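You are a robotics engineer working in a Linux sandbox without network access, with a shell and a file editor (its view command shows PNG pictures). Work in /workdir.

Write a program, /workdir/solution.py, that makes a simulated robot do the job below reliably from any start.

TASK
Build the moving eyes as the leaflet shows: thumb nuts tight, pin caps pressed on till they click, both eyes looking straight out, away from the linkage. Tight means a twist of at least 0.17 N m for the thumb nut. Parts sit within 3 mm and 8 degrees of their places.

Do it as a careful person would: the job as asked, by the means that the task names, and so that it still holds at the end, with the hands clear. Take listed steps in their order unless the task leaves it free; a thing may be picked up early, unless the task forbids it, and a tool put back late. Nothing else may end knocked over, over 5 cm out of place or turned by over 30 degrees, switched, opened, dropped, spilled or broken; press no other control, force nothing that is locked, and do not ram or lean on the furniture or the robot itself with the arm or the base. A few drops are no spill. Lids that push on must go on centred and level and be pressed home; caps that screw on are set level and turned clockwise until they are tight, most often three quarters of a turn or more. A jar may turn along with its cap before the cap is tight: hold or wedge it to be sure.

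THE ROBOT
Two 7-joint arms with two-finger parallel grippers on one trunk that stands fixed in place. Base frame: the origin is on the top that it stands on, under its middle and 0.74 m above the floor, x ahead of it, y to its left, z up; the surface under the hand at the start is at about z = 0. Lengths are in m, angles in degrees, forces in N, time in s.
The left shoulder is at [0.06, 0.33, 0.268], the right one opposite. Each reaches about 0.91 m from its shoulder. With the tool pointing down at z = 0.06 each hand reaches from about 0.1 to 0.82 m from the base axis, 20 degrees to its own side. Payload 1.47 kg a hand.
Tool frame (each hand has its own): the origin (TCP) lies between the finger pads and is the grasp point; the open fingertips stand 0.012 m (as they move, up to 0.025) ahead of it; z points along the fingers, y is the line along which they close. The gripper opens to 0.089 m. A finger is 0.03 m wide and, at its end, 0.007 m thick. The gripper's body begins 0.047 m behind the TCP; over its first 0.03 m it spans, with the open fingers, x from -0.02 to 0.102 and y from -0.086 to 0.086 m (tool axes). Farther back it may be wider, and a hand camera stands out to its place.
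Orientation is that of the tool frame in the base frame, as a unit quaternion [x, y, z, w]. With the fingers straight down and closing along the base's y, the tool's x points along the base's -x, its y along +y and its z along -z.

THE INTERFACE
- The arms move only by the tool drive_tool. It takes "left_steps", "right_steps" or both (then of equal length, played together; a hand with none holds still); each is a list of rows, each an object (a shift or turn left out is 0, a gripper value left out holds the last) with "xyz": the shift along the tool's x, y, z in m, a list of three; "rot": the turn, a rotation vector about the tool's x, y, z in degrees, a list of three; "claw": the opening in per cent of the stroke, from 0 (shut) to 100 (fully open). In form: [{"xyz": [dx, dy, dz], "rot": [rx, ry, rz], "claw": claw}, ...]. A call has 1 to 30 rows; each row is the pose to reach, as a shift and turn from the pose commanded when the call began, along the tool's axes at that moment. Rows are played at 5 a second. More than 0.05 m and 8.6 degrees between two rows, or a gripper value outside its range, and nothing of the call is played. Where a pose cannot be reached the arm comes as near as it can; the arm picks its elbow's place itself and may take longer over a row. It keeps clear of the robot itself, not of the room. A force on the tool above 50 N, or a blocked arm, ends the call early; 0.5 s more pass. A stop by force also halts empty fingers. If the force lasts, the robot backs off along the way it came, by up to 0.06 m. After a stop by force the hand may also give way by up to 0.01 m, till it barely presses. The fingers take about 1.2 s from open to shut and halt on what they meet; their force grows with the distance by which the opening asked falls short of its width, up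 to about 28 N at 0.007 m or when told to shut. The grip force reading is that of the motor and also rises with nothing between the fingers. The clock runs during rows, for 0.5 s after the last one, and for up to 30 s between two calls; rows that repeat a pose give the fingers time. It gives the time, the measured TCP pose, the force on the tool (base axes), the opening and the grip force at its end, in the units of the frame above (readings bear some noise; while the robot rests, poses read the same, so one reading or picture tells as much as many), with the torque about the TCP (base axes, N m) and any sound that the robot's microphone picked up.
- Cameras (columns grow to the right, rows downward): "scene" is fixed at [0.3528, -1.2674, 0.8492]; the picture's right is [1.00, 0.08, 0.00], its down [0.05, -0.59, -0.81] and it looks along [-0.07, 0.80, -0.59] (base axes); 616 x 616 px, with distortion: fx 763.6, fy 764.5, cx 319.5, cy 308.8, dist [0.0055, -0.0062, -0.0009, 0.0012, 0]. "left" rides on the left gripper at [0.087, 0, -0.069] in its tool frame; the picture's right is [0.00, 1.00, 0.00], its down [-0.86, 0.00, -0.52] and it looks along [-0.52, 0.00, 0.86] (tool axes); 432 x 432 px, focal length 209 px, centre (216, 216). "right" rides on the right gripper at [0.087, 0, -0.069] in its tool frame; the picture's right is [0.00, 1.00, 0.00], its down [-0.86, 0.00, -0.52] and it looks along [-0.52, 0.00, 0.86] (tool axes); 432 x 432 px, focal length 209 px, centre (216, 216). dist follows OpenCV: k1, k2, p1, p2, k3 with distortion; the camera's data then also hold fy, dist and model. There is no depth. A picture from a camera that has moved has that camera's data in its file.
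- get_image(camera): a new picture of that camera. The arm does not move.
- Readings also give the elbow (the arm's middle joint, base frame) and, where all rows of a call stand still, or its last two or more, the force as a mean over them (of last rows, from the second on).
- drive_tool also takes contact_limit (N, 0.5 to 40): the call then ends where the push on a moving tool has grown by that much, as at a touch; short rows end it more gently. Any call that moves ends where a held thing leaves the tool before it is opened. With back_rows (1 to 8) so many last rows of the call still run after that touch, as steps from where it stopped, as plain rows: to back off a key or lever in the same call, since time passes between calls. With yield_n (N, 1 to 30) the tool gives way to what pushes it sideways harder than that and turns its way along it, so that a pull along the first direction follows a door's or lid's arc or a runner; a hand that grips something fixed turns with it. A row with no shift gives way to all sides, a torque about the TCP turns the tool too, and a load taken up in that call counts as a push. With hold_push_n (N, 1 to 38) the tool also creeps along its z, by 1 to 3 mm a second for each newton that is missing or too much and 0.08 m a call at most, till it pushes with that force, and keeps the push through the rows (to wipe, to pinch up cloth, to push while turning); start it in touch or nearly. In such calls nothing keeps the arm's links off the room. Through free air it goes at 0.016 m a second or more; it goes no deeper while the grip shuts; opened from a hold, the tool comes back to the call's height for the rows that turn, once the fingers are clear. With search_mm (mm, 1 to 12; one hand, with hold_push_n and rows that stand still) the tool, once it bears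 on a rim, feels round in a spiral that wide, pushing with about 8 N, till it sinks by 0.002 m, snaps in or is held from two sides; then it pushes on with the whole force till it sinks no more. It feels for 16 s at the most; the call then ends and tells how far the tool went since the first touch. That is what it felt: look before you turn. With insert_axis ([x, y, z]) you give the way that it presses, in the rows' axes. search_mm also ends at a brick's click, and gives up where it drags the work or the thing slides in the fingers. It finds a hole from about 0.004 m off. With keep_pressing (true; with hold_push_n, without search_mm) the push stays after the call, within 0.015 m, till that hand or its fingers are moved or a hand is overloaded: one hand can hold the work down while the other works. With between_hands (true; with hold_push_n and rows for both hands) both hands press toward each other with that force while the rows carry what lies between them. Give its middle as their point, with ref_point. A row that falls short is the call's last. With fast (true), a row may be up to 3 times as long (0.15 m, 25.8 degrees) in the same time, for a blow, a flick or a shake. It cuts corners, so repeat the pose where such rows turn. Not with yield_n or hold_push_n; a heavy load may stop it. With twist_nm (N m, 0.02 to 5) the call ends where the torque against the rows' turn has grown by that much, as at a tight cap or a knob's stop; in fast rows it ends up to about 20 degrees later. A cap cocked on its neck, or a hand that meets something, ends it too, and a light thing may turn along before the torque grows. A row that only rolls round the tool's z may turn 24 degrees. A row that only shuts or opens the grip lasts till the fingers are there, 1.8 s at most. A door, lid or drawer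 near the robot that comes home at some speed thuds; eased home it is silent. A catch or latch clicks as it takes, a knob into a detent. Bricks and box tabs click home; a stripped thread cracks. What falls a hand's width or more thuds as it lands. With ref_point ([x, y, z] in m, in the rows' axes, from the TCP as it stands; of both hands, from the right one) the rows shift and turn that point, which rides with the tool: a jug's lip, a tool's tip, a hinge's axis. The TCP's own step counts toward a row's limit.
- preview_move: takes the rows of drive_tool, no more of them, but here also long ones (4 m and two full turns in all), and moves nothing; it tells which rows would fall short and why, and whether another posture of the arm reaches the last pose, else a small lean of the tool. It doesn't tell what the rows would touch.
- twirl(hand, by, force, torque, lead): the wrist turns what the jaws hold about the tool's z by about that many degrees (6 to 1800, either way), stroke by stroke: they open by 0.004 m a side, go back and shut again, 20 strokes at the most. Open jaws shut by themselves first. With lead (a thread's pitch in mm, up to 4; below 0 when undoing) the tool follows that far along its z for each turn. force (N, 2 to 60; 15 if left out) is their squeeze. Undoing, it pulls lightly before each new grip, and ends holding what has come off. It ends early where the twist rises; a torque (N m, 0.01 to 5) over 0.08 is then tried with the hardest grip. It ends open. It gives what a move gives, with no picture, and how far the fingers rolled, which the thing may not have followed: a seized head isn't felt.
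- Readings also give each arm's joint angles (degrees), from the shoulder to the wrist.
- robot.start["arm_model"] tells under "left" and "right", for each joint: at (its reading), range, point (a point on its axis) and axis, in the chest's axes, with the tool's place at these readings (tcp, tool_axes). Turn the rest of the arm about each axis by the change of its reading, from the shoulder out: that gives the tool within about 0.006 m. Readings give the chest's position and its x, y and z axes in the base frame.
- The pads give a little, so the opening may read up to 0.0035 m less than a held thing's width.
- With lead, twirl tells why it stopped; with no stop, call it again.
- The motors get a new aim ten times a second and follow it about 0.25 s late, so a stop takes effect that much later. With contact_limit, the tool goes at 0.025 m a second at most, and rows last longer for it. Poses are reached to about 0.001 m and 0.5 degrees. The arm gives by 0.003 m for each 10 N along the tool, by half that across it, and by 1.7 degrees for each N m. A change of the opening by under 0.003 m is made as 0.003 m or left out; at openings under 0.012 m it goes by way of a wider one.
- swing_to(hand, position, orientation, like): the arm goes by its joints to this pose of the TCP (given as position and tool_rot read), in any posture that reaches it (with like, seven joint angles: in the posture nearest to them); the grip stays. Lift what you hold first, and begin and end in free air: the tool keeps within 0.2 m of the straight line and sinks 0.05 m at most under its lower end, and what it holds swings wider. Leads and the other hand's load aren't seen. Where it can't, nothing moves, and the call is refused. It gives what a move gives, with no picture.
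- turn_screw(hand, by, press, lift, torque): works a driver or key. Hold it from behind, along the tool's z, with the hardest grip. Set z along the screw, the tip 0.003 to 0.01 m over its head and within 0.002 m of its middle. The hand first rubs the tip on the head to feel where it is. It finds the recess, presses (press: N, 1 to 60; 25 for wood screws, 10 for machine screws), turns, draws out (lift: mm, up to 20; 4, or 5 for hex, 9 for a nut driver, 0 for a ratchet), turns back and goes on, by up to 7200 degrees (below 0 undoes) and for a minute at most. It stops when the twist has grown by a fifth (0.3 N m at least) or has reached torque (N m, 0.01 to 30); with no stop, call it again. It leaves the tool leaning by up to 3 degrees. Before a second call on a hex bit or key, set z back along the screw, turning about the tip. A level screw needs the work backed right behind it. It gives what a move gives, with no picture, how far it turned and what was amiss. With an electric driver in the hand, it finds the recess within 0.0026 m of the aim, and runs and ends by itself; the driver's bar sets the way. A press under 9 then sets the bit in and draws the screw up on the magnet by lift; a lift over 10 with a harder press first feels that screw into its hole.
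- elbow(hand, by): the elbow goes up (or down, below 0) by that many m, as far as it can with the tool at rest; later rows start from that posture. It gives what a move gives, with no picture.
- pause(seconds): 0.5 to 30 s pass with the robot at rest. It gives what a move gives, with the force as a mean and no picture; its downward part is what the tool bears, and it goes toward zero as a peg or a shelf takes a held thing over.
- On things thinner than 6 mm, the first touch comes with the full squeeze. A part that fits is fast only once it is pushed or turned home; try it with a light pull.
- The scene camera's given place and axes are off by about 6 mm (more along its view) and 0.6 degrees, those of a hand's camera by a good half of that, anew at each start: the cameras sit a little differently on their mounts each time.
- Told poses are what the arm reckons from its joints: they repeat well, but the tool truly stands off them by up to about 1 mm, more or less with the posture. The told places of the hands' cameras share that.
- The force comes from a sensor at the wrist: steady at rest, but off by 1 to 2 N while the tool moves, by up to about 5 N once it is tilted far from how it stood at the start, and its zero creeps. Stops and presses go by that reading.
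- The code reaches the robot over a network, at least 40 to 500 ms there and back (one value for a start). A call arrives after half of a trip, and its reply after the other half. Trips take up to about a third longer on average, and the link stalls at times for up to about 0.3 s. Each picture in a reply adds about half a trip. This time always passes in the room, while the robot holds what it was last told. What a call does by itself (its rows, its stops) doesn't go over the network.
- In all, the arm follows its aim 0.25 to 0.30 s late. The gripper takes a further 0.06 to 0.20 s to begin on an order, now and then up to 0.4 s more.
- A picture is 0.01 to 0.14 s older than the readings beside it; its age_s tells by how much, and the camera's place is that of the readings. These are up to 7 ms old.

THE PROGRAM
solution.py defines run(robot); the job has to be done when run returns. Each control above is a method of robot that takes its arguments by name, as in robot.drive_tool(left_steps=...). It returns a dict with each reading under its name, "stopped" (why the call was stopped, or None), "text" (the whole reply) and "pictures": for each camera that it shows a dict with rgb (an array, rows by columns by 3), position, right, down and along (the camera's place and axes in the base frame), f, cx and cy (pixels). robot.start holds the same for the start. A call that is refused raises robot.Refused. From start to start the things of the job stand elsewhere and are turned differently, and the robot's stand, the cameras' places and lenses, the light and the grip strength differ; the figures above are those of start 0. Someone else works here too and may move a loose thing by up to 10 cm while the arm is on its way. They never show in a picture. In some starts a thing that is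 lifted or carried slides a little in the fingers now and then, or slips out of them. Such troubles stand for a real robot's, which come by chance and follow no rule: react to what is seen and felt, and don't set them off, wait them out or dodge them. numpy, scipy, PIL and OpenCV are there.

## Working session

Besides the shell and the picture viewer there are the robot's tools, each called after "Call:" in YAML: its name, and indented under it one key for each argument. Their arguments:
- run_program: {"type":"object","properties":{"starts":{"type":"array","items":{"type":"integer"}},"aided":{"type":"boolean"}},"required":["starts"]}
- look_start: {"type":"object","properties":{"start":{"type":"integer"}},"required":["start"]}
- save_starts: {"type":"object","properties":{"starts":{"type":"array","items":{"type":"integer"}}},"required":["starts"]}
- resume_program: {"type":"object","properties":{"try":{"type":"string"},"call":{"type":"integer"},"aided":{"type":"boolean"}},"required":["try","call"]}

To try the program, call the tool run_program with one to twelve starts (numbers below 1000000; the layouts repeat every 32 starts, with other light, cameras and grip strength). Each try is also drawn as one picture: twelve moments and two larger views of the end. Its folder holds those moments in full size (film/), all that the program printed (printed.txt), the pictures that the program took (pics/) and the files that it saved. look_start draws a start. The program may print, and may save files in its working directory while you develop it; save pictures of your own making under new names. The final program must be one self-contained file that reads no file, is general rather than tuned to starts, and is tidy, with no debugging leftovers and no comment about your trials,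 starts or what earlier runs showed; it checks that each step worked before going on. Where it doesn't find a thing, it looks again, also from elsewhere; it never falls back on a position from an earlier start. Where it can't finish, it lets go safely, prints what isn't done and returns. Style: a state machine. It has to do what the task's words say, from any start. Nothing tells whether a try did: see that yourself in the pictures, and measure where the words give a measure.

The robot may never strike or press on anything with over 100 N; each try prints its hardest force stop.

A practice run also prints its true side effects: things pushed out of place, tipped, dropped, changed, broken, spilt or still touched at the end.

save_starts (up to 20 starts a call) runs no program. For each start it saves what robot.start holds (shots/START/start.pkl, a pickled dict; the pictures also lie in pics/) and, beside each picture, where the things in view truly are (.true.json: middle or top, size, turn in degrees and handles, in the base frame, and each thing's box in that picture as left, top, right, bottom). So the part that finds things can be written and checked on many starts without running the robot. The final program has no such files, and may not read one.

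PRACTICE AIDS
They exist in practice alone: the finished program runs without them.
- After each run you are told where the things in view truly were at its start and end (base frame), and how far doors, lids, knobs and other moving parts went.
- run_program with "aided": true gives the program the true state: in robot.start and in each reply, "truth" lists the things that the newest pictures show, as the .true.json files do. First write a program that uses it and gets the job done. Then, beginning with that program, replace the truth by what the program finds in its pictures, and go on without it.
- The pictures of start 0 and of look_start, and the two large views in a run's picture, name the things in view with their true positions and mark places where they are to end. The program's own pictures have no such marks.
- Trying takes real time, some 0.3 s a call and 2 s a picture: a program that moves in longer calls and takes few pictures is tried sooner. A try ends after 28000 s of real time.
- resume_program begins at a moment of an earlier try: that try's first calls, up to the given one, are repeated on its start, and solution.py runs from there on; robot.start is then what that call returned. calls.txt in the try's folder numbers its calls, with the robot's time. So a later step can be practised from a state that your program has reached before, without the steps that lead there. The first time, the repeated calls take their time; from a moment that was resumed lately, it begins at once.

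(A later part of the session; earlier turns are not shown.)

```bash
cd /workdir && cat src/k_bench.py src/ka_stray.py
```

```text
# ---------------------------------------------------------------- what is known of the bench

class Relief:
    """How high unknown things may stand on the table, carved down by each picture. It serves as a shape."""
    STEP = 0.01

    def __init__(self, floor, feet):
        self.cells = table_grid(self.STEP, -0.2, 0.95, -0.85, 0.85)
        self.levels = np.arange(0, 0.235, self.STEP)
        self.corners = np.array([self.cells[0, 0], self.cells[-1, -1] + UP * self.levels[-1]])
        self.bare = np.zeros(self.cells.shape[:2], bool)
        self.clear = np.zeros((len(self.levels),) + self.bare.shape, bool)
        self.clear[0] = carry(inverse(floor), self.cells)[..., 1] > -0.015
        for foot in feet:
            self.clear[0] |= np.linalg.norm(self.cells[..., :2] - foot[:2], axis=2) < 0.095
        self.field = None

    def carve(self, view, table, known):
        """Clears the space through which the view sees the table or things of known shape."""
        unknown = grown(~grown(table | known, 1), 1)
        passed = grown(~grown(unknown, 6), 6)
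        pixels = view.project(self.cells)
        self.bare |= view.inside(pixels) & (view.sample(table.astype(np.uint8), pixels) > 0)
        for clear, z in zip(self.clear, self.levels):
            pixels = view.project(self.cells + UP * z)
            clear |= view.inside(pixels) & (view.sample(passed.astype(np.uint8), pixels) > 0)
        self.field = None

    def distance(self, points):
        """How far each point lies from anything unknown."""
        if self.field is None:
            free = np.logical_or.accumulate(self.clear, axis=0)
            self.field = (ndimage.distance_transform_edt(np.pad(free, ((0, 6), (0, 0), (0, 0)), constant_values=True)) - 0.7) * self.STEP
        return ndimage.map_coordinates(self.field, ((points - self.cells[0, 0]) / self.STEP).T[::-1], order=1, mode="nearest")


class Bench:
    """The leaflets, the plate, the parts fitted to it and those that lie loose."""

    def __init__(self, floor, tints, feet):
        self.floor, self.tints = floor, tints
        self.relief = Relief(floor, feet)
        self.along = np.arange(-1.5, 1.5, 4 * MM)
        self.gaps = np.zeros((8, len(self.along)), bool)
        self.room = self.fixtures()
        self.plate = None
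        self.fitted = {}
        self.loose = []

    def fixtures(self):
        """The wall, the pole's foot and the leaflets; these stand wherever the table was not seen through their plane."""
        labels, _ = ndimage.label(self.gaps.sum(0) < 2)
        runs = [self.along[window] / MM for window, in ndimage.find_objects(labels)]
        boards = [board_shape(run[0] - 3, run[-1] + 3) for run in runs if run[-1] - run[0] > 100]
        return [(shape, self.floor) for shape in boards + [wall_shape()]] + [POLE_FOOT]

    def assembly(self, but=None):
        """The plate and the fitted parts as (shape, pose)s."""
        if self.plate is None:
            return []
        return [(PLATE, self.plate)] + [(part.kind.shape, self.plate @ part.pose)
                                        for name, part in self.fitted.items() if name != but]

    def top(self):
        """The height of the plate with what is fitted to it."""
        return max(carry(T, shape.corners)[:, 2].max() for shape, T in self.assembly())

    def around(self, but=None):
        """All that stands on the table but the leaflets and the assembly."""
        return [(self.relief, np.eye(4))] + [(part.kind.shape, part.pose) for part in self.loose if part is not but]

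    def clutter(self):
        """All that a hand has to pass over, with a block for the assembly."""
        block = [] if self.plate is None else [(Shape([box(-113, 113, -87, 87, 0, self.top() / MM)]), self.plate)]
        return self.around() + block

    def seat(self, step):
        """A step's place in the plate's frame, as the parts that bear it were last seen."""
        frames = [self.fitted[name].pose if name in self.fitted else np.eye(4) for name, _, _ in step.points]
        points = np.array([carry(T, (x * MM, y * MM, 0))[:2] for T, (_, x, y) in zip(frames, step.points)])
        dx, dy = points[-1] - points[0]
        yaw = math.degrees(math.atan2(dy, dx)) if len(points) > 1 else yaw_of(frames[0])
        return flat(*points.mean(0), step.z * MM, yaw + step.turn)

    def take_in(self, view, held=()):
        """Updates the loose parts, the relief and the leaflets' ends from a view; returns the parts that it shows."""
        known = np.any([np.zeros_like(view.blocked)] + [view.cover(*thing, 4) for thing in self.assembly()], axis=0)
        blocked = np.any([view.blocked] + [view.cover(*thing, 6) for thing in held], axis=0)
        scene = Scene(view, self.tints[view.hand], self.floor, known | blocked)
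        for part in list(self.loose):
            cover = view.cover(part.kind.shape, part.pose)
            if cover.sum() > 60 and scene.table[cover].mean() > 0.5 and seek(view, part.kind, part.pose)[1] < 0.55:
                self.loose.remove(part)
        shown = [recognise(scene, *patch) for patch in scene.patches()]
        shown = [self.note(part) for part in shown if part and part.merit > 0.36 and part.range < 0.62]
        for part in self.loose:
            known |= view.cover(part.kind.shape, part.pose, 3)
        self.relief.carve(view, scene.table, known & ~blocked)
        heights = np.linspace(0.015, 0.12, len(self.gaps))[:, None]
        plane = np.dstack(np.broadcast_arrays(self.along, heights / math.tan(math.radians(BOARD_LEAN)), heights))
        pixels = view.project(carry(self.floor, plane))
        self.gaps |= view.inside(pixels) & (view.sample(scene.table.astype(np.uint8), pixels) > 0)
        self.room = self.fixtures()
        return shown

    def note(self, seen):
        """Enters a sighting, unless a better one of that spot is known; returns the entry that stands."""
        rivals = [part for part in self.loose if part.kind.shape.distance(
            carry(inverse(part.pose), [seen.pose[:3, 3] + UP * 4 * MM]))[0] < 0.008 or apart(part.pose, seen.pose)[0] < 0.018]
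        best = max(rivals, key=lambda part: part.trust, default=None)
        if best and best.trust > seen.trust and not (seen.merit > 0.5 and seen.range < 0.26):
            return best
        self.loose = [part for part in self.loose if part not in rivals] + [seen]
        return seen

    def clear(self, part):
        """Forgets whatever else was thought to stand where a part has been found."""
        middle = carry(part.pose, part.kind.middle)
        self.loose = [known for known in self.loose if known.kind is not part.kind or np.linalg.norm(known.pose[:3, 3] - middle) > 0.025]
        self.relief.clear[0] |= part.kind.shape.distance(carry(inverse(part.pose), self.relief.cells.reshape(-1, 3) + UP * middle[2])
                                                         ).reshape(self.relief.bare.shape) < 0.015
        self.relief.field = None

    def follow_plate(self, views, held=()):
        """Measures the plate anew, also where it has been moved; tells whether it was seen."""
        for moved in (False, True):
            guess = find_plate(views[-1], [*self.room, *held], self.fitted.values()) if moved else self.plate
            if guess is None:
                break
            guess = flat(*guess[:2, 3], 0, yaw_of(guess))
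            others = [*self.room, *held, *((part.kind.shape, guess @ part.pose) for part in self.fitted.values())]
            T, _ = sweep(views, PLATE, guess, 4 * MM, MM, (-1, 0, 1), others)
            T, support = fit(views, PLATE, T, spread(3, 3, 0.7, 0.15, 0.15, 2), others)
            if support > 0.5:
                self.plate = T
                return True
        return False

    def seen_in_place(self, step, views, least, proud=0.0):
        """The pose of a step's part if the views show such a share of its edges in its place, or up to so many mm over it."""
        kind, seat, others = step.kind, self.plate @ self.seat(step), self.assembly(but=step.name)
        sigma = spread(1.5, 1.5, 0.3 + proud, 0.3, 0.3, 0.01 if kind.like is ANY_TURN else 4)
        fits = [fit(views, kind.shape, raised(seat, height * MM), sigma, others) for height in np.arange(0, proud + 1, 2)]
        T, support = max(fits, key=lambda result: result[1])
        if kind is EYE:
            view = max(views, key=lambda view: unit(carry(inverse(T), view.eye))[0])
            if abs(kind.askew(toward_iris(view, T, others), seat)) > 45 and unit(carry(inverse(T), view.eye))[0] > 0.2:
                return None
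        return T if support > least and apart(T, seat)[0] < (2.8 + proud) * MM and abs(kind.askew(T, seat)) < 7 else None

    def uncovered(self):
        """The steps whose parts are fitted and not held down by another."""
        def covers(over, part):
            edges = carry(inverse(over.pose) @ raised(part.pose, 3 * MM), part.kind.shape.edges[:, :3])
            return over.pose[2, 3] > part.pose[2, 3] and over.kind.shape.distance(edges).min() < 0

        return [step for step in STEPS if step.name in self.fitted
                and not any(covers(over, self.fitted[step.name]) for over in self.fitted.values())]

    def follow_part(self, name, views, held=()):
        """Measures a fitted part anew, within the play that it has; returns the share of its edges found."""
        part = self.fitted[name]
        others = [*self.assembly(but=name), *held]
        sigma = spread(0.8, 0.8, 0.01, 0.01, 0.01, 0.01 if part.kind.like is ANY_TURN else 3)
        T, support = fit(views, part.kind.shape, self.plate @ part.pose, sigma, others)
        if support > 0.4:
            part.pose = inverse(self.plate) @ T
        return support


# ---------------------------------------------------------------- parts that lie anyhow

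VOXEL = 1.5 * MM
RESTING = 0.15      # a pose in which a part rests is preferred unless it fits worse by this share


def surfaces(view, things):
    """Per pixel, the depth of the nearest known surface and the number of its face; the table is face 0."""
    rays = view.rays(pixel_grid(view))
    depth, faces, count = view.eye[2] / np.maximum(-rays[..., 2], 1e-3), np.zeros(rays.shape[:2], int), 1
    for shape, T in things:
        for solid in shape.solids:
            where = view.cover(Shape([solid]), T, 1)
            speed = rays[where] @ T[:3, :3] @ solid.planes[:, :3].T + 1e-12
            when = (solid.planes[:, 3] - solid.planes[:, :3] @ carry(inverse(T), view.eye)) / speed
            entries = np.where(speed < 0, when, 0)
            hit = entries.max(1) < np.minimum(np.where(speed > 0, when, np.inf).min(1), depth[where])
            where[where] = hit
            depth[where], faces[where] = entries.max(1)[hit], count + entries.argmax(1)[hit] * isinstance(solid, Prism)
            count += len(solid.planes)
    return depth, faces


class Clues:
    """What a view tells of a missing part, per pixel: 1 where it seems to lie, -1 where it does not, else 0."""

    def __init__(self, view, kind, tint, things):
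        self.view = view
        depth, faces = surfaces(view, things)
        self.depth = np.where(view.blocked, 0, depth).astype(np.float32)
        labels = np.where(view.blocked, faces.max() + 1, faces)
        present, labels, areas = np.unique(labels, return_inverse=True, return_counts=True)
        labels = labels.reshape(faces.shape)
        usual = np.array([ndimage.median(view.colour[..., k], labels, range(len(present))) for k in range(3)]).T
        odd = view.colour - usual[labels]
        size = 2 * min(round(1.5 * kind.width * MM * view.f / view.eye[2]) + 6, 70) + 1
        odd -= (cv2.medianBlur(np.clip(odd * 80 + 128, 0, 255).astype(np.uint8), size) - 127.5) / 80
        tints = view.colour[..., 1:] - tint
        tints /= np.maximum(np.linalg.norm(tints, axis=2, keepdims=True) / 0.3, 1)
        alike = paint_misfit(kind, np.dstack([np.minimum(odd[..., 0], 0.4), tints])) < 0.06
        stands_out = np.linalg.norm(odd * [1, 1.6, 1.6], axis=2) > 0.15
        seam = ndimage.maximum_filter(faces, 3) != ndimage.minimum_filter(faces, 3)
        unsure = alike & (seam | (areas[labels] < 2500)) & (np.linalg.norm(usual[labels][..., 1:] - view.colour[..., 1:], axis=2) < 0.1)
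        self.map = np.where(alike & stands_out, np.where(unsure, 0.3, 1), np.where(unsure | stands_out, -0.3, -1)).astype(np.float32)

    def sight(self, points):
        """The pixels of a grid of points in space, and which of them nothing known hides."""
        local = carry(inverse(self.view.camera), points)
        pixels = self.view.pixels(local)
        return pixels, self.view.inside(pixels) & (local[..., 2] < self.view.sample(self.depth, pixels) + 2 * MM)

    def at(self, points):
        """The clue for each point of a grid; 0 where it is hidden."""
        pixels, seen = self.sight(points)
        return self.view.sample(self.map, pixels) * seen

    def along(self, points, steps):
        """How clearly an edge runs along a small step from each point of a grid; 0 where it is hidden."""
        pixels, seen = self.sight(points)
        dx, dy = np.moveaxis(self.view.project(points + steps) - pixels, -1, 0)
        grain = self.view.sample(self.view.grain, pixels)
        return seen * ((grain[..., 0] * (dy * dy - dx * dx) - grain[..., 1] * 2 * dx * dy) / (dx * dx + dy * dy + 1e-9) - 0.15)


@functools.lru_cache(maxsize=None)
def skin(kind):
    """Points a little under the surface of a part's painted body, about its middle."""
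    low, high = kind.shape.corners.min(0), kind.shape.corners.max(0)
    points = np.random.default_rng(0).uniform(low, high, (30000, 3))
    points = points[points[:, 0] < 8 * MM] if kind is MOTOR else points
    return points[abs(kind.shape.distance(points) + 1.2 * MM) < 0.4 * MM][:120] - kind.middle


def attitudes(kind):
    """Rotation matrices for all the ways in which a part may lie."""
    if kind.round:
        step, spins = (10, 10) if kind is EYE else (15, 45 if kind is CRANK else 360)
        angles = [(yaw, tilt, spin) for tilt in range(0, 181, step) for spin in range(0, 360, spins)
                  for yaw in np.linspace(0, 360, max(1, round(360 / step * math.sin(math.radians(tilt)))), endpoint=False)]
        return Rotation.from_euler("ZYZ", angles, degrees=True).as_matrix()
    angles = itertools.product(range(0, 360 // len(kind.like), 10), range(-45, 46, 9), range(0, 360, 30))
    return Rotation.from_euler("ZYX", list(angles), degrees=True).as_matrix()


def nestle(volume, origin, kind, start):
    """Shifts the part, in each of its attitudes, to where it best fills a volume of clues; returns poses and scores."""
    axes = attitudes(kind)
    offsets = (skin(kind) @ axes.transpose(0, 2, 1) / VOXEL).astype(np.float32)
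    places = np.tile((start - origin) / VOXEL, (len(axes), 1))

    def filled(places):
        index = np.clip(np.rint(places[:, None] + offsets).astype(int), 0, np.array(volume.shape) - 1)
        return volume[index[..., 0], index[..., 1], index[..., 2]].mean(1)

    scores = filled(places)
    for length, way in itertools.product((4, 4, 2, 2, 1, 1, 0.5), np.vstack([np.eye(3), -np.eye(3)])):
        tried = filled(places + length * way)
        places[tried > scores] += length * way
        scores = np.maximum(scores, tried)
    return [pose(origin + place * VOXEL, R) @ pose(-kind.middle) for place, R in zip(places, axes)], scores


def agreement(views, shape, T, things, reach):
    """The length of a shape's edges that the views show within so many pixels, less half of the rest."""
    total = 0.0
    for view in views:
        samples = visible_edges(view, shape, T, things)
        if len(samples):
            offsets, clear, _, _, weights = match_edges(view, samples, T, reach)
            total += weights @ (1.5 * clear * np.exp(-(offsets / (0.8 * reach)) ** 2) - 0.5)
    return total


def look_alikes(kind, T):
    """The poses that have much the same outline as this one."""
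    spins = range(0, 360, 10 if kind.round and len(kind.like) == 1 else 180)
    return [T @ pose(kind.middle) @ turned(x=flip) @ turned(z=spin) @ pose(-kind.middle) for flip in (0, 180) for spin in spins]


@functools.lru_cache(maxsize=None)
def footings(kind):
    """The outward normals of the faces on which a part can rest."""
    planes = ConvexHull(kind.shape.corners).equations
    feet = kind.middle - planes[:, :3] * (planes @ [*kind.middle, 1])[:, None]
    stable = (feet @ planes[:, :3].T + planes[:, 3]).max(1) < 0.02 * MM
    return -UP[None] if kind is EYE else np.unique(planes[stable, :3].round(3), axis=0)


def rests(kind, T, height):
    """The poses near a given one in which a part rests on a level."""
    faces = sorted(footings(kind) @ T[:3, :3].T, key=lambda normal: -normal[2])
    faces = {round(float(normal @ T[:3, 2]), 1) if kind.round else k: normal for k, normal in enumerate(faces) if normal[2] < -0.55}
    middle = carry(T, kind.middle)
    poses = [pose(middle, rotation(unit(np.cross(UP, normal)) * math.acos(min(-normal[2], 1))) @ T[:3, :3]) @ pose(-kind.middle)
             for normal in faces.values()]
    return [raised(U, height - carry(U, kind.shape.corners)[:, 2].min()) for U in poses]


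def room_at(points, things):
    """How far points lie from the table and some (shape, pose)s."""
    return np.min([points[:, 2], *(shape.distance(carry(inverse(T), points)) for shape, T in things)], axis=0)


def by_paint(volume, grid, kind):
    """Yields likely poses for each place at which the volume of clues is dense."""
    dense = ndimage.gaussian_filter(np.maximum(volume, -0.3), 0.25 * kind.width * MM / VOXEL)
    while dense.max() > 0.05:
        near = np.linalg.norm(grid - grid[np.unravel_index(dense.argmax(), dense.shape)], axis=-1) < 1.6 * kind.radius
        if not (volume[near] > 0.2).any():
            return
        dense[near] = -1
        poses, scores = nestle(volume, grid[0, 0, 0], kind, grid[near & (volume > 0.2)].mean(0))
        yield [poses[k] for k in np.argsort(-scores)[:150] if scores[k] > scores.max() - 0.2]


def by_outline(clues, grid, things):
    """Yields likely poses of an eyeball, which is as pale as the table, for each place with its round outline."""
    ball, marks, axes = EYE.shape.solids[0], EYE.shape.edges, attitudes(EYE)
    angles = np.arange(24)[:, None, None] * np.pi / 12
    centres = np.moveaxis(grid, 2, 0).reshape(grid.shape[2], -1, 3)[12:52]
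    scores = np.zeros(centres.shape[:2])
    for clue, (layer, score) in itertools.product(clues, zip(centres, scores)):
        across = np.cross(layer - clue.view.eye, clue.view.camera[:3, 0])
        u, v = (w / np.linalg.norm(w, axis=1)[:, None] for w in (across, np.cross(layer - clue.view.eye, across)))
        score += clue.along(layer + ball.radius * (np.cos(angles) * u + np.sin(angles) * v), MM * (np.cos(angles) * v - np.sin(angles) * u)).mean(0)
    centres = centres.reshape(-1, 3)[np.argsort(-scores.ravel())[:3000]]
    centres = centres[room_at(centres, things) > 0.012]
    while len(centres):
        sphere = Shape(EYE.shape.solids)
        T, _ = fit([clue.view for clue in clues], sphere, pose(centres[0] - ball.centre), spread(2, 2, 2, 0.01, 0.01, 0.01), things)
        centre = carry(T, ball.centre)
        points, steps, normals = (part @ axes.transpose(0, 2, 1) for part in (marks[:, :3] - ball.centre, marks[:, 3:6], marks[:, 6:9]))
        fits = sum((np.clip(normals @ unit(clue.view.eye - centre), 0, 0.5) * clue.along(centre + points, steps)).sum(1) for clue in clues)
        yield [pose(centre, axes[k]) @ pose(-ball.centre) for k in np.argsort(-fits)[:60]]
        centres = centres[np.linalg.norm(centres - centres[0], axis=1) > 0.012]


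def locate(clues, kind, point, things):
    """The part near a point that best explains views from several sides, in whatever pose; or None."""
    origin, views = point * [1, 1, 0] - [0.09, 0.09, 3 * VOXEL], [clue.view for clue in clues]
    grid = origin + np.moveaxis(np.mgrid[:120, :120, :68], 0, -1) * VOXEL
    things = [(shape, T) for shape, T in things if shape.distance(carry(inverse(T), [point]))[0] < 0.2]
    votes = np.array([clue.at(grid) for clue in clues])
    volume = (votes.mean(0) + votes.min(0)) / 2
    volume[volume > -0.5] -= 2 * (room_at(grid[volume > -0.5], things) < -MM)
    volume = ndimage.gaussian_filter(np.maximum(volume, -1), 0.7)

    def sunk(T):
        return (room_at(carry(T, skin(kind) + kind.middle), things) < -MM).mean()

    def best_fit(poses, count, sigma):
        """The worth, pose and share of edges found of the best fit from some poses."""
        poses = sorted(poses, key=lambda T: -agreement(views, kind.shape, T, things, 3))[:count]
        fits = [fit(views, kind.shape, T, sigma, things, np.eye(4)) for T in poses]
        return max([(agreement(views, kind.shape, T, things, 1.5) * (1 - sunk(T)), T, support) for T, support in fits],
                   key=lambda result: result[0], default=(-np.inf, None, 0.0))

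    found, free = [], spread(3, 3, 3, 8, 8, 8)
    for poses in itertools.islice(by_outline(clues, grid, things) if kind is EYE else by_paint(volume, grid, kind), 3):
        twins = look_alikes(kind, best_fit(poses, 14, free)[1])
        worth, T, support = best_fit(twins, 4, free)
        middle = carry(T, kind.middle)
        height = PLATE_TOP * MM * (room_at(middle[None] * [1, 1, 0] + UP * 7 * MM, things)[0] < 0)
        resting = [U for twin in twins for U in rests(kind, twin, height) if apart(U @ pose(kind.middle), pose(middle))[0] < 7 * MM]
        rest = best_fit(resting, 6, spread(3, 3, 0.5, 0.5, 0.5, 8))
        if rest[0] > worth - RESTING * abs(worth):
            _, T, support = rest
        if kind in (STRAP, SPACER, LINK) and tilt_of(T) > 90:
            T = kind.upended(T)
        filled = ndimage.map_coordinates(volume, ((carry(T, skin(kind) + kind.middle) - origin) / VOXEL).T, order=1, mode="nearest").mean()
        found.append(Part(kind, T, support * (0.9 if kind is EYE else 0.6 + 0.4 * filled) * (1 - 3 * sunk(T))))
    return max(found, key=lambda part: part.merit, default=None)


class Hunt:
    """The search for a part that fell or is not among those that stand upright on the table."""

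    def __init__(self, bench, kind, origin, found=None):
        self.bench, self.kind, self.origin = bench, kind, origin * [1, 1, 0]
        self.sound = [part.pose for part in bench.loose if part.kind is kind]
        self.places = [(0.05, self.origin)]
        self.places += [(0.08, carry(bench.plate, (x, 0, 0))) for x in (-0.055, 0.055)]
        self.examined = []
        self.found, self.rounds = found, 0

    def known(self):
        """All that is not the missing part, as (shape, pose)s."""
        loose = [part for part in self.bench.loose
                 if part.kind is not self.kind or any(apart(part.pose, T)[0] < 0.01 for T in self.sound)]
        return self.bench.room + self.bench.assembly() + [(part.kind.shape, part.pose) for part in loose]

    def note(self, view):
        """Enters the patches on the table that have the part's paint and size."""
        hidden = np.any([view.blocked] + [view.cover(*thing, 3) for thing in self.known()], axis=0)
        scene = Scene(view, self.bench.tints[view.hand], self.bench.floor, hidden)
        for mask, points in scene.patches():
            size = np.ptp(points, axis=0).max() / self.kind.radius
            if paint_misfit(self.kind, scene.contrast[mask].mean(0)) < 0.075 and 1 < size < 4.5:
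                self.places.append((0.0, points.mean(0)))

    def next_place(self):
        """The likeliest place that has not been examined, within a range that grows from round to round; or None."""
        self.rounds += 1
        options = [(doubt + np.linalg.norm(point - self.origin), point) for doubt, point in self.places
                   if all(np.linalg.norm(point - done) > 0.04 for done in self.examined)]
        cost, point = min(options, key=lambda option: option[0], default=(np.inf, None))
        if cost > 0.2 + 0.06 * self.rounds:
            return None
        self.examined.append(point)
        return point

    def examine(self, views, point):
        """Looks for the part near a point in views from several sides, and keeps the best find."""
        things = self.known()
        part = locate([Clues(view, self.kind, self.bench.tints[view.hand], things) for view in views], self.kind, point, things)
        if part and part.merit > (self.found.merit if self.found else 0.33):
            self.found = part

    def sure(self):
        """Whether the best find will do; the longer nothing better turns up, the less it takes."""
        return self.found is not None and self.found.merit > 0.53 - 0.015 * self.rounds

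    def hopeless(self):
        """Whether to stop; with another such part at hand, the job can go on sooner."""
        return self.rounds >= (8 if self.sound else 25)
```

```bash
cd /workdir && cat src/l_plan.py
```

```text
# ---------------------------------------------------------------- choosing grasps and viewpoints

PICK_OPENING, RELEASE_OPENING, SQUEEZE = 12 * MM, 8 * MM, 8 * MM
APPROACH = 0.075
MOST_LEAN_AT_SEAT = 22
LEANS = ((0,), (12, -12, 22, -22), (33, -33, 45, -45))
SKEWS = (0, 20, -20, 35, -35)
INSETS = (0, 9)
LEAST_SCORE = 0.004


def grasp_pose(kind, hold, turn, lean, inset):
    """The tool's pose in a part's frame. At turn 0 the camera is on its -x side; leaning pads take it near their low corner."""
    from_corner = 14 - 0.3 * abs(lean) + inset
    tips = max(kind.tips * (abs(lean) <= MOST_LEAN_AT_SEAT), 1.8 + from_corner * abs(math.sin(math.radians(lean))))
    aside = (16 - from_corner) * np.sign(lean)
    return downward(hold * MM, 0, tips * MM, turn) @ turned(y=lean) @ flat(aside * MM, 0, -finger_reach(kind.width * MM))


def rolled(T, degrees):
    """Tool poses from T on, rolled by up to so many degrees."""
    return [T @ turned(z=roll) for roll in range(0, degrees + 1, 30)]


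def finger_gap(T, width, things):
    """The least gap between a hand and some (shape, pose)s, also where a pin points at a finger's face."""
    fingers = finger_shape(round(width / MM))
    pins = [fingers.distance(carry(inverse(T) @ place, shape.corners)).min()
            for shape, place in things if isinstance(shape, Shape)]
    return min([hand_gap(T, width, things)] + pins)


@dataclasses.dataclass(eq=False)
class Move:
    """How a part is taken, and how it is turned at its place or on which free spot it is set down."""
    score: float
    part: Part
    hand: str
    hold: float
    turn: float
    lean: float
    skew: float = 0.0       # the fingers come down askew by so much and turn the part as they shut
    inset: float = 0.0      # leaning pads take it so much farther from their low corner
    seat_turn: float = 0.0
    spot: np.ndarray = None
    rest = np.eye(4)

    @property
    def grasp(self):
        return grasp_pose(self.part.kind, self.hold, self.turn, self.lean, self.inset)

    @property
    def pick(self):
        """The tool's pose in the base frame as the fingers begin to shut."""
        return self.part.pose @ grasp_pose(self.part.kind, self.hold, self.turn + self.skew, self.lean, self.inset)

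    @property
    def width(self):
        return self.part.kind.width * MM

    @property
    def opening(self):
        return self.width + 0.7 * abs(self.skew) * MM + PICK_OPENING


class Planner:
    """Chooses the hand, the grasp and, where one grasp cannot do both ends, a spot to change it."""

    def __init__(self, mover, bench):
        self.mover, self.bench = mover, bench
        self.failures = []

    def prospect(self, hand, T):
        """From 1 down to 0 at a pose in which this hand has already failed."""
        gaps = [apart(T, U) for failed, U in self.failures if failed == hand]
        return math.prod(1 - math.exp(-(distance / 0.04) ** 2) * (0.4 + 0.6 * math.exp(-(angle / 40) ** 2)) for distance, angle in gaps)

    def comfort(self, hand, T, width, things, wanted, above=None):
        """How well a hand fits in at a pose that it comes down to: from 1 down to 0, and 0 where it does not."""
        above = raised(T, APPROACH) if above is None else above
        checks = (lambda: (carry(T, hand_points(round(width / MM)))[:, 2].min() + 0.3 * MM) / MM,
                  lambda: self.mover.ease(hand, above, T), lambda: (hand_gap(T, width, self.bench.room) - MM) / 0.02,
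                  lambda: (finger_gap(T, width, things) - 0.5 * MM) / wanted,
                  lambda: (min(hand_gap(U, width, self.bench.room) for U in between(T, above, 0.04)) - MM) / 0.02)
        least = 1.0
        for check in checks:
            least = min(least, check())
            if least <= 0:
                return 0.0
        return least * self.prospect(hand, T)

    def at_table(self, move):
        """The comfort of taking a part where it lies."""
        things = self.bench.around(but=move.part) + self.bench.assembly()
        return self.comfort(move.hand, move.pick, move.opening, things, 0.01, backed(move.pick, APPROACH))

    def at_seat(self, move, seat):
        """The comfort of fitting a part; a nut needs room for the strokes of the wrist as well."""
        kind = move.part.kind
        T = raised(seat, (min(kind.proud, 2) + 3.5) * MM) @ turned(z=move.seat_turn) @ move.grasp
        if abs(move.lean) > MOST_LEAN_AT_SEAT * (kind is not NUT) or move.hold not in kind.holds or move.inset:
            return 0.0
        if kind is EYE and abs(wrap(move.turn - 180)) > 60:
            return 0.0
        if kind is NUT:
            return self.stroke(move.hand, T)[0]
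        return self.comfort(move.hand, T, kind.width * MM + RELEASE_OPENING, self.bench.around(but=move.part) + self.bench.assembly(), 0.003)

    def stroke(self, hand, T, joints=None):
        """The comfort and the length in degrees of the best stroke round a nut from a pose, in any posture or in the given one."""
        options, room = [(0.0, 60)], 1.0
        for length in range(0, 151, 30):
            poses = rolled(T, length)
            room = min(room, self.comfort(hand, poses[-1], NUT.width * MM + PICK_OPENING, self.bench.around(), 0.003))
            ease = self.mover.ease(hand, raised(T, APPROACH), *poses) if joints is None else self.mover.ease_from(hand, joints, poses)
            if min(room, ease) <= 0:
                break
            if length >= 60:
                options.append((min(room, ease) * length / 150, length))
        return max(options)

    def work(self, hand, T, kind):
        """The poses that the hand goes through as it fits a part at a pose."""
        return rolled(T, self.stroke(hand, T)[1] if kind is NUT else 0)

    def grasps(self, part, leans, awkward=False):
        """The moves by which a part can be taken, the best first; if awkward, also askew, by its ends or by its top."""
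        kind, moves = part.kind, []
        turns, holds, skews, insets = range(0, 360, 15 if kind.round else 180), kind.holds, SKEWS[:1], INSETS[:1]
        if awkward and kind.round:
            insets = INSETS
        elif awkward:
            end = round(kind.shape.corners[:, 0].max() / MM) - 15
            holds, skews = (*holds, end, -end), SKEWS
        for hand, *style in itertools.product(HANDS, holds, turns, leans, skews, insets):
            move = Move(0.0, part, hand, *style)
            move.score = self.at_table(move) * (1 - abs(move.lean) / 60) * (1 - abs(move.skew) / 48) * (1 - move.inset / 20)
            if move.score > LEAST_SCORE:
                moves.append(move)
        return sorted(moves, key=lambda move: -move.score)

    def direct(self, grasps, seat, known):
        """The best of these grasps that also fits the part, or None; known keeps the comforts at the seat."""
        best = None
        for grasp, seat_turn in ((grasp, turn) for grasp in grasps for turn in grasp.part.kind.like):
            if best and grasp.score < best.score:
                break
            move = dataclasses.replace(grasp, seat_turn=seat_turn)
            key = move.hand, move.lean, move.inset, move.hold * (-1 if seat_turn == 180 else 1), (move.turn + seat_turn) % 360
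            if key not in known:
                known[key] = self.at_seat(move, seat)
            move.score = min(move.score, known[key]) * (1 - self.awkwardness(move, seat))
            if known[key] > 0.03 and (best is None or move.score > best.score):
                best = move
        return best

    def awkwardness(self, move, seat):
        """A small cost for a wrist that is far turned, and for an iris that looks away from the camera."""
        shoulder = self.mover.rig.arms[move.hand]
        rolls = [wrap(yaw_of(T @ move.grasp) - shoulder.polar(T[:3, 3])[1])
                 for T in (move.part.pose, seat @ turned(z=move.seat_turn))]
        rolls = [wrap(roll - 180) for roll in rolls]
        cost = (abs(rolls[0]) + abs(rolls[1]) + abs(rolls[0] - rolls[1])) / 4000
        return cost + (abs(wrap(move.turn - 180)) / 300 if move.part.kind is EYE else 0.0)

    def free_spots(self, hands, near):
        """Bare spots with room around them that these hands reach well, the best first."""
        bench, cells = self.bench, self.bench.relief.cells[::2, ::2]
        bare = ndimage.distance_transform_edt(bench.relief.bare)[::2, ::2] * Relief.STEP
        cells, bare = cells[bare > 0.03], bare[bare > 0.03]
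        room = np.min([shape.distance(carry(inverse(T), cells + UP * 5 * MM)) for shape, T in bench.clutter() + bench.room], axis=0)
        radii = {hand: np.linalg.norm(cells[:, :2] - arm.shoulder[:2], axis=1) for hand, arm in self.mover.rig.arms.items()}
        reach = np.min([0.22 - abs(radii[hand] - 0.48) for hand in hands] + [radii[hand] - 0.2 for hand in HANDS] + [cells[:, 0] - 0.1], axis=0)
        scores = np.minimum(np.minimum(room, bare + 0.02), np.minimum(reach + 0.02, 0.085)) - 0.05 * np.linalg.norm(cells - near, axis=1)
        spots = []
        for cell in cells[np.argsort(-np.where((room > 0.035) & (reach > 0), scores, -1))][:((room > 0.035) & (reach > 0)).sum()]:
            if len(spots) < 6 and all(np.linalg.norm(cell - spot) > 0.07 for spot in spots):
                spots.append(cell)
        return spots

    def set_down(self, move, spot, yaw):
        """The move that leaves the part on a spot, scored by how well it goes there."""
        place = flat(*spot[:2], 0, yaw) @ move.rest
        things = self.bench.clutter() + self.bench.room
        outline = carry(place, move.part.kind.shape.corners) + UP * 5 * MM
        gap = min(shape.distance(carry(inverse(T), outline)).min() for shape, T in things if T is not move.part.pose)
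        comfort = self.comfort(move.hand, place @ move.grasp, move.opening, self.bench.around(but=move.part) + self.bench.assembly(), 0.01)
        return dataclasses.replace(move, spot=place, score=min(move.score, comfort, gap / 0.025))

    def relay(self, grasps, seat, known, leans):
        """The best move that sets a part down where a second grasp can fit it, or None."""
        firsts = [move for hand in HANDS for move in [move for move in grasps if move.hand == hand][:1]]
        best = None
        for first, hands in ((first, {first.hand, hand}) for first in firsts for hand in HANDS):
            for spot in self.free_spots(hands, first.part.pose[:3, 3])[:3]:
                for move in sorted((self.set_down(first, spot, yaw) for yaw in range(0, 360, 30)), key=lambda move: -move.score):
                    if move.score < (1.15 * best.score if best else LEAST_SCORE):
                        break
                    there = dataclasses.replace(first.part, pose=move.spot)
                    onward = self.direct(self.grasps(there, leans), seat, known)
                    if onward and (best is None or min(move.score, onward.score) > best.score):
                        best = dataclasses.replace(move, score=min(move.score, onward.score))
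                    if first.part.kind.like is ANY_TURN:
                        break
                if best and best.score > 0.7 * first.score:
                    return best
        return best

    def choose(self, step):
        """The best move toward a step, or None. Plain grasps are weighed first, and awkward ones only at need."""
        seat, known = self.bench.plate @ self.bench.seat(step), {}
        parts = sorted((part for part in self.bench.loose if part.kind is step.kind), key=lambda part: -part.trust)
        grasps, moves = {part: [] for part in parts}, []
        for leans in LEANS[:2]:
            for part in parts:
                grasps[part] = sorted(grasps[part] + self.grasps(part, leans), key=lambda move: -move.score)
                moves += filter(None, [self.direct(grasps[part], seat, known)])
                if any(move.score > 0.45 and move.part.merit > 0.5 for move in moves):
                    return max(moves, key=lambda move: move.score + move.part.trust)
        for part in parts:
            if not grasps[part] or grasps[part][0].score < 0.4:
                grasps[part] = self.grasps(part, sum(LEANS, ()), awkward=True)
                moves += filter(None, [self.direct(grasps[part], seat, known)])
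            relay = self.relay(grasps[part], seat, known, LEANS[0]) or self.relay(grasps[part], seat, known, LEANS[1])
            if relay:
                moves.append(dataclasses.replace(relay, score=0.6 * relay.score))
        return max(moves, key=lambda move: move.score, default=None)


class Scout:
    """Chooses where a camera should look next: at what was seen least, and where a part went missing."""

    def __init__(self, mover, bench):
        self.mover, self.bench = mover, bench
        cells = table_grid(0.03, -0.02, 0.86, -0.72, 0.72).reshape(-1, 3)
        behind = carry(inverse(bench.floor), cells)[:, 1]
        reach = np.min([np.linalg.norm(cells[:, :2] - arm.shoulder[:2], axis=1) for arm in mover.rig.arms.values()], axis=0)
        self.cells = cells[(behind < 0.09) & (behind > -0.55) & (reach > 0.09) & (reach < 0.78)]
        self.wanted = np.ones(len(self.cells))
        self.stations = [station for hand in HANDS for station in self.stations_of(hand)]

    def in_sight(self, camera, spheres):
        """Which cells lie well within the picture from a camera pose, near and not behind the spheres."""
        x, y, z = carry(inverse(camera), self.cells).T
        across, down = abs(x) / np.maximum(z, 1e-3), y / np.maximum(z, 1e-3)
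        rays = self.cells - camera[:3, 3]
        distances, offsets = np.linalg.norm(rays, axis=1), spheres[:, :3] - camera[:3, 3]
        along = rays / distances[:, None] @ offsets.T
        behind = ((offsets ** 2).sum(1) - along ** 2 < (spheres[:, 3] + 0.01) ** 2) & (along > 0) & (along < distances[:, None])
        framed = (across < 0.92) & (down > -0.92) & ((down < 0.15) | ((down < 0.55) & (across < 0.3)))
        return framed & (distances < 0.5) & ~behind.any(1)

    def stations_of(self, hand):
        """Yields (hand, pose, cells in sight) for high poses all over an arm's reach."""
        arm = self.mover.rig.arms[hand]
        for radius, bearing, roll in itertools.product((0.3, 0.43, 0.56), range(-90, 91, 20), (45, 110, 180, 250, 315)):
            T = flat(*arm.shoulder[:2], 0, bearing) @ downward(radius, 0, 0.29, roll)
            if hand_gap(T, STROKE, self.bench.room) > 0.025 and self.mover.ease(hand, T) > 0.4:
                spheres = np.vstack([self.mover.rivals[hand], links(arm.spheres(self.mover.posture(hand, T)[1]), last=4)])
                yield hand, T, self.in_sight(T @ NOMINAL_MOUNT, spheres)

    def close_ups(self, point):
        """(hand, pose, line of sight, worth) for the poses that show a point from near by."""
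        things, options = self.bench.clutter(), []
        for hand, yaw, (back, height) in itertools.product(HANDS, range(0, 360, 30), ((0.04, 0.12), (0.07, 0.17), (0.15, 0.2), (-0.15, 0.17))):
            T = flat(*point[:2], 0, yaw) @ downward(-back, 0, height)
            if hand_gap(T, STROKE, self.bench.room + things) > 0.02 and (ease := self.mover.ease(hand, T)) > 0.15:
                options.append((hand, T, unit(point - (T @ NOMINAL_MOUNT)[:3, 3]), min(ease, 0.5) - height - 0.5 * abs(back)))
        return options

    def note(self, view):
        seen = self.in_sight(view.camera, view.robot)
        seen[seen] = view.unhidden(self.cells[seen], self.bench.room + self.bench.assembly())
        self.wanted[seen] *= 0.01

    def doubt(self, point, radius):
        """Asks for new looks around a point."""
        self.wanted = np.maximum(self.wanted, 3 * np.exp(-(np.linalg.norm(self.cells[:, :2] - point[:2], axis=1) / radius) ** 2))

    def next_station(self, least=0.0):
        """Takes the most telling station off the list; None if none would show so many wanted cells."""
        weights = self.wanted * ~np.any([shape.distance(carry(inverse(T), self.cells + UP * MM)) < 0
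                                         for shape, T in self.bench.room + self.bench.assembly()[:1]], axis=0)
        if self.bench.plate is not None:
            weights = weights * np.clip((0.75 - np.linalg.norm(self.cells - self.bench.plate[:3, 3], axis=1)) / 0.25, 0.02, 1)
        gains = [weights[seen].sum() for _, _, seen in self.stations]
        if not gains or max(gains) <= least:
            return None
        worths = [(gain > least) * gain * (0.4 if self.mover.parked(hand) else 1) for gain, (hand, _, _) in zip(gains, self.stations)]
        hand, T, seen = self.stations.pop(int(np.argmax(worths)))
        self.wanted[seen] *= 0.6
        return hand, T
```

```bash
cd /workdir && cat src/a_base.py src/g_rig.py src/c_shapes.py
```

```text
"""Builds the eye mechanism of the leaflet with a two-armed robot."""
import collections
import contextlib
import dataclasses
import enum
import functools
import itertools
import math

import cv2
import numpy as np
from scipy import ndimage
from scipy.optimize import least_squares
from scipy.spatial import ConvexHull
from scipy.spatial.distance import cdist
from scipy.spatial.transform import Rotation

MM = 0.001
HANDS = ("left", "right")
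UP = np.array([0.0, 0.0, 1.0])


# ---------------------------------------------------------------- poses (4 x 4 matrices)

def unit(v):
    v = np.asarray(v, float)
    return v / max(np.linalg.norm(v), 1e-12)


def wrap(angle, period=360.0):
    """The angle in degrees, brought within half a period of zero."""
    return (angle + period / 2) % period - period / 2


def rotation(vector):
    """The matrix of a rotation vector in radians."""
    return cv2.Rodrigues(np.asarray(vector, float))[0]


def pose(position=(0, 0, 0), axes=None):
    T = np.eye(4)
    T[:3, 3] = position
    if axes is not None:
        T[:3, :3] = axes
    return T


def flat(x=0.0, y=0.0, z=0.0, yaw=0.0):
    """An upright pose, turned by yaw degrees."""
    return pose((x, y, z), rotation(UP * math.radians(yaw)))


def turned(x=0.0, y=0.0, z=0.0):
    """A pure turn by a rotation vector in degrees."""
    return pose(axes=rotation(np.radians([x, y, z])))


def inverse(T):
    return pose(-T[:3, :3].T @ T[:3, 3], T[:3, :3].T)


def carry(T, points):
    return np.asarray(points, float) @ T[:3, :3].T + T[:3, 3]


def raised(T, height):
    return flat(z=height) @ T


def backed(T, distance):
    """A tool pose drawn back along the fingers."""
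    return T @ flat(z=-distance)


def yaw_of(T):
    return math.degrees(math.atan2(T[1, 0], T[0, 0]))


def tilt_of(T):
    return math.degrees(math.acos(np.clip(T[2, 2], -1, 1)))


def difference(A, B):
    """Shift (m) and rotation vector (degrees) from A to B, in the axes of A."""
    D = inverse(A) @ B
    return D[:3, 3], Rotation.from_matrix(D[:3, :3]).as_rotvec(degrees=True)


def apart(A, B):
    """Distance (m) and angle (degrees) between two poses."""
    shift, turn = difference(A, B)
    return float(np.linalg.norm(shift)), float(np.linalg.norm(turn))


def nudge(step):
    """The pose of a small step: three shifts, then a rotation vector in radians."""
    return pose(step[:3], rotation(step[3:]))


DOWN = pose(axes=np.diag([-1.0, 1.0, -1.0]))


def downward(x, y, z, yaw=0.0):
    """A tool pose with the fingers straight down; the hand's camera looks toward yaw."""
    return flat(x, y, z, yaw) @ DOWN


# ---------------------------------------------------------------- the robot

STROKE = 0.089
NOMINAL_MOUNT = pose((0.0867, 0, -0.0694), np.array([[0, 1, 0], unit([-0.856, 0, -0.517]), unit([-0.517, 0, 0.856])]).T)


class Trouble(Exception):
    """A step did not go as planned; the job takes stock and tries again."""


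class Refusal(Trouble):
    """The robot has turned a call down."""


class NoWay(Trouble):
    """A hand cannot be brought to a pose."""

    def __init__(self, hand, goal):
        super().__init__(f"the {hand} hand has no way to {np.round(goal[:3, 3], 3)}")
        self.hand, self.goal = hand, goal


def other(hand):
    return HANDS[1 - HANDS.index(hand)]


def between(A, B, step=0.04, turn=8.0):
    """Evenly spaced poses from after A to B."""
    shift, vector = difference(A, B)
    count = max(1, math.ceil(np.linalg.norm(shift) / step), math.ceil(np.linalg.norm(vector) / turn))
    return [A @ nudge(np.r_[shift, np.radians(vector)] * k / count) for k in range(1, count + 1)]


class Rig:
    """The robot's controls, in terms of poses in the base frame."""

    def __init__(self, robot):
        self.robot, self.state = robot, robot.start
        chest = pose(robot.start["chest position"], np.array(robot.start["chest axes"]).T)
        self.arms = {hand: Kinematics(robot.start["arm_model"][hand], chest) for hand in HANDS}
        self.mounts = {hand: NOMINAL_MOUNT for hand in HANDS}
        self.clicks = 0

    def tool(self, hand):
        return pose(self.state[hand + "_position"], Rotation.from_quat(self.state[hand + "_tool_rot"]).as_matrix())

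    def joints(self, hand):
        return np.array(self.state[hand + "_joint angles"], float)

    def width(self, hand):
        return self.state[hand + "_grip_width"]

    def force(self, hand):
        return np.array(self.state[hand + "_ft_force"], float)

    def call(self, control, **arguments):
        try:
            self.state = getattr(self.robot, control)(**arguments)
        except self.robot.Refused as refusal:
            raise Refusal(f"{control} was refused: {refusal}") from refusal
        self.clicks += "snap" in str(self.state.get("heard"))
        return self.state

    def rows(self, hand, poses):
        """Rows for drive_tool, with turns that run on evenly past half a round."""
        tool, rows, last = self.tool(hand), [], np.zeros(3)
        for T in poses:
            shift, turn = difference(tool, T)
            last = min(turn, turn - 360 * unit(turn), key=lambda vector: np.linalg.norm(vector - last))
            rows.append({"xyz": shift.tolist(), "rot": last.tolist()})
        return rows

    def drive(self, hand, rows, **options):
        return self.call("drive_tool", **{hand + "_steps": rows}, **options)

    def follow(self, hand, poses, rest=2):
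        """Moves through free air along closely spaced poses and comes to rest at the last."""
        for first in range(0, len(poses), 19):
            part = poses[first:first + 19]
            path = [self.tool(hand), *between(self.tool(hand), part[0], 0.048, 8.4), *part[1:]]
            rows = self.rows(hand, path[1:] + part[-1:] * (rest if first + 19 >= len(poses) else 0))
            stopped = self.drive(hand, rows[:30])["stopped"] or ""
            distance, angle = apart(self.tool(hand), part[-1])
            if "left the tool" in stopped:
                raise Trouble(f"the part slipped out of the {hand} hand")
            if stopped or distance > 0.012 or angle > 4:
                if stopped:
                    reached = np.argmin([np.dot(apart(self.tool(hand), T), (1, 0.005)) for T in path])
                    self.drive(hand, self.rows(hand, between(self.tool(hand), path[max(reached - 1, 0)], 0.02)))
                raise NoWay(hand, poses[-1])

    def line(self, hand, T, step=0.04, rest=2):
        self.follow(hand, between(self.tool(hand), T, step), rest)

    def swing(self, hand, joints):
        """Moves by the joints to a posture, in stretches so short that the robot has no cause for a detour or a refusal."""
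        arm, start = self.arms[hand], self.joints(hand)
        stops = list(np.linspace(start, joints, max(1, math.ceil(abs(joints - start)[:6].max() / 50)) + 1))
        while len(stops) > 1:
            like, T = stops[1], arm.chain(stops[1])[0]
            try:
                stopped = self.call("swing_to", hand=hand, position=T[:3, 3].tolist(), like=like.tolist(),
                                    orientation=Rotation.from_matrix(T[:3, :3]).as_quat().tolist())["stopped"] or ""
            except Refusal:
                if abs(like - stops[0]).max() > 10:
                    stops.insert(1, (stops[0] + like) / 2)
                    continue
                stopped = ""
                self.line(hand, T, rest=0)
            if "left the tool" in stopped:
                raise Trouble(f"the part slipped out of the {hand} hand")
            if stopped or np.linalg.norm(links(self.spheres(hand) - arm.spheres(like), first=3), axis=1).max() > 0.09:
                raise NoWay(hand, T)
            del stops[0]

    def in_reach(self, hand, poses):
        """Asks the robot whether it could move along these poses from where it stands."""
        keep = np.unique(np.linspace(0, len(poses) - 1, 30).round().astype(int))
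        try:
            reply = self.robot.preview_move(**{hand + "_steps": self.rows(hand, [poses[k] for k in keep])})
        except self.robot.Refused:
            return False
        return "fall short" not in reply["text"]

    def grip(self, hand, width):
        return self.drive(hand, [{"claw": float(np.clip(100 * width / STROKE, 0, 100))}])

    def view_of(self, hand, picture):
        axes = Rotation.from_matrix(np.array([picture[name] for name in ("right", "down", "along")]).T).as_matrix()
        tool = pose(self.tool(hand)[:3, 3], axes @ NOMINAL_MOUNT[:3, :3].T)
        robot = np.vstack([POLE, self.spheres(other(hand)), links(self.spheres(hand), last=4)])
        return View(picture, hand, tool, self.mounts[hand], self.width(hand), robot)

    def look(self, hand):
        return self.view_of(hand, self.robot.get_image(camera=hand)["pictures"][hand])

    def spheres(self, hand):
        return self.arms[hand].spheres(self.joints(hand))


# ---------------------------------------------------------------- shapes (sizes in mm)

EDGE_SPACING = 1.37 * MM


def circle(x, y, radius, sides=24):
    a = np.arange(sides) * 2 * np.pi / sides
    return np.c_[x + radius * np.cos(a), y + radius * np.sin(a)]


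def rectangle(x0, x1, y0, y1, corner=0.0):
    if not corner:
        return np.array([[x0, y0], [x1, y0], [x1, y1], [x0, y1]], float)
    c = corner
    return np.array([[x0 + c, y0], [x1 - c, y0], [x1, y0 + c], [x1, y1 - c],
                     [x1 - c, y1], [x0 + c, y1], [x0, y1 - c], [x0, y0 + c]], float)


def level(outline, z):
    return np.c_[outline, np.full(len(outline), float(z))] * MM


def edge(a, b, normal, other, weight=1.0, sharp=True):
    """Samples along an edge between two faces: point, step, both normals, weight, sharpness."""
    count = max(1, math.ceil(np.linalg.norm(b - a) / EDGE_SPACING))
    step = (b - a) / count
    points = a + (np.arange(count)[:, None] + 0.5) * step
    return np.c_[points, np.tile(np.r_[step, normal, other, weight, sharp], (count, 1))]


def mark(ring, normal=UP, weight=1.0):
    """A closed line drawn on a face, as the rim of a hole."""
    return np.vstack([edge(a, b, normal, normal, weight) for a, b in zip(ring, np.roll(ring, -1, 0))])


class Solid:
    """A convex solid: its corners, the planes of its faces, and samples of the edges that a camera can see."""
    corners = planes = None
    edges = np.zeros((0, 14))

    def wire(self, spacing):
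        """Points along the lines where two faces meet."""
        faces = abs(self.corners @ self.planes[:, :3].T - self.planes[:, 3]) < 0.01 * MM
        lines = [(self.corners[i], self.corners[j]) for i, j in itertools.combinations(range(len(faces)), 2)
                 if (faces[i] & faces[j]).sum() > 1]
        inner = [np.linspace(a, b, math.ceil(np.linalg.norm(b - a) / spacing) + 1)[1:-1] for a, b in lines]
        return np.vstack([self.corners, *inner])


class Prism(Solid):
    """A convex upright prism; top, side and foot weigh how well those edges show."""

    def __init__(self, outline, z0, z1, top=1.0, side=1.0, foot=0.6):
        low, high = level(outline, z0), level(outline, z1)
        along = np.roll(low, -1, 0) - low
        normals = np.cross(along, UP) / np.linalg.norm(along, axis=1)[:, None]
        self.corners = np.vstack([low, high])
        self.planes = np.vstack([np.c_[normals, (normals * low).sum(1)], [*UP, z1 * MM], [*-UP, -z0 * MM]])
        edges = []
        for i, normal in enumerate(normals):
            j = (i + 1) % len(low)
            edges += [edge(high[i], high[j], normal, UP, top), edge(low[i], low[j], normal, -UP, foot),
                      edge(low[j], high[j], normal, normals[j], side, normal @ normals[j] < 0.5)]
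        self.edges = np.vstack(edges)


def box(x0, x1, y0, y1, z0, z1, corner=0.0, **weights):
    return Prism(rectangle(x0, x1, y0, y1, corner), z0, z1, **weights)


def cylinder(x, y, radius, z0, z1, **weights):
    return Prism(circle(x, y, radius, 32 if radius > 5 else 12), z0, z1, **weights)


class Hull(Solid):
    """The convex hull of some points; none of its edges are looked for."""

    def __init__(self, points):
        self.corners = np.array(points, float) * MM
        self.planes = np.unique(ConvexHull(self.corners).equations.round(6), axis=0) * [1, 1, 1, -1]


class RoundedBox(Hull):
    """A box with rounded edges, which show only where they form its outline."""

    def __init__(self, low, high, radius):
        middle, half = np.add(low, high) / 2, np.subtract(high, low) / 2 - radius
        lines = []
        for (u, v, along), angle in itertools.product((np.roll(np.eye(3), k, 0) for k in range(3)), range(15, 360, 30)):
            before, out, after = (math.cos(a) * u + math.sin(a) * v for a in np.radians([angle - 15, angle, angle + 15]))
            centre = middle + np.sign(out) * half + 1.02 * radius * out
            lines.append((centre - along * half, centre + along * half, before, after))
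        super().__init__([end for line in lines for end in line[:2]])
        self.edges = np.vstack([edge(a * MM, b * MM, before, after, sharp=False) for a, b, before, after in lines])


class Ball(Hull):
    """A sphere about the z axis, cut off flat at z = 0."""

    def __init__(self, height, radius):
        super().__init__(np.vstack([level(circle(0, 0, radius * math.cos(a), 14), max(0.0, height + radius * math.sin(a)))
                                    for a in np.radians([-45, -22, 0, 22, 45, 67, 85])]) / MM)
        self.centre, self.radius = UP * height * MM, radius * MM

    def limb(self, eye):
        """Edge samples on the outline as it is seen from the eye."""
        sight = eye - self.centre
        toward, sine = unit(sight), min(self.radius / np.linalg.norm(sight), 0.99)
        u = unit(np.cross(toward, [0.3, 0.5, 0.1]))
        v = np.cross(toward, u)
        a = np.arange(72)[:, None] * np.pi / 36
        radius = self.radius * math.sqrt(1 - sine ** 2)
        points = self.centre + toward * self.radius * sine + radius * (np.cos(a) * u + np.sin(a) * v)
        steps = radius * np.pi / 36 * (np.cos(a) * v - np.sin(a) * u)
        samples = np.c_[points, steps, np.tile(np.r_[toward, -toward, 1, 1], (72, 1))]
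        return samples[points[:, 2] > MM]


class Shape:
    """A rigid thing made of convex solids, with the edges that a camera can see."""

    def __init__(self, solids, marks=()):
        self.solids = solids
        edges = np.vstack([s.edges for s in solids] + list(marks))
        self.edges = edges[edges[:, 12] > 0]
        self.corners = np.vstack([s.corners for s in solids])
        self.spheres = []
        for solid in solids:
            centre = (solid.corners.min(0) + solid.corners.max(0)) / 2
            self.spheres.append((centre, np.linalg.norm(solid.corners - centre, axis=1).max()))

    def samples(self, eye):
        """The edge samples that face the eye (given in the shape's frame)."""
        return np.vstack([self.edges] + [s.limb(eye) for s in self.solids if isinstance(s, Ball)])

    def facing(self, samples, eye):
        sight = eye - samples[:, :3]
        first, second = (sight * samples[:, 6:9]).sum(1) > 0, (sight * samples[:, 9:12]).sum(1) > 0
        return np.where(samples[:, 13] > 0, first | second, first ^ second)

    def hides(self, eye, points, margin):
        """Which points lie behind or within the solids, grown by the margin."""
        rays = points - eye
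        units = rays / np.linalg.norm(rays, axis=1)[:, None]
        hidden = np.zeros(len(points), bool)
        for solid, (centre, radius) in zip(self.solids, self.spheres):
            offset = centre - eye
            near = np.flatnonzero(offset @ offset - (units @ offset) ** 2 < (radius + 2 * abs(margin)) ** 2)
            if len(near):
                room = solid.planes[:, 3] + margin - solid.planes[:, :3] @ eye
                speed = rays[near] @ solid.planes[:, :3].T + 1e-12
                when = room / speed
                enter = np.where(speed < 0, when, 0).max(1)
                leave = np.where(speed > 0, when, 1).min(1)
                hidden[near] |= enter < np.minimum(leave, 1)
        return hidden

    def distance(self, points):
        """How far each point lies outside the shape (a lower bound; below 0 inside)."""
        return np.min([(points @ s.planes[:, :3].T - s.planes[:, 3]).max(1) for s in self.solids], axis=0)
```

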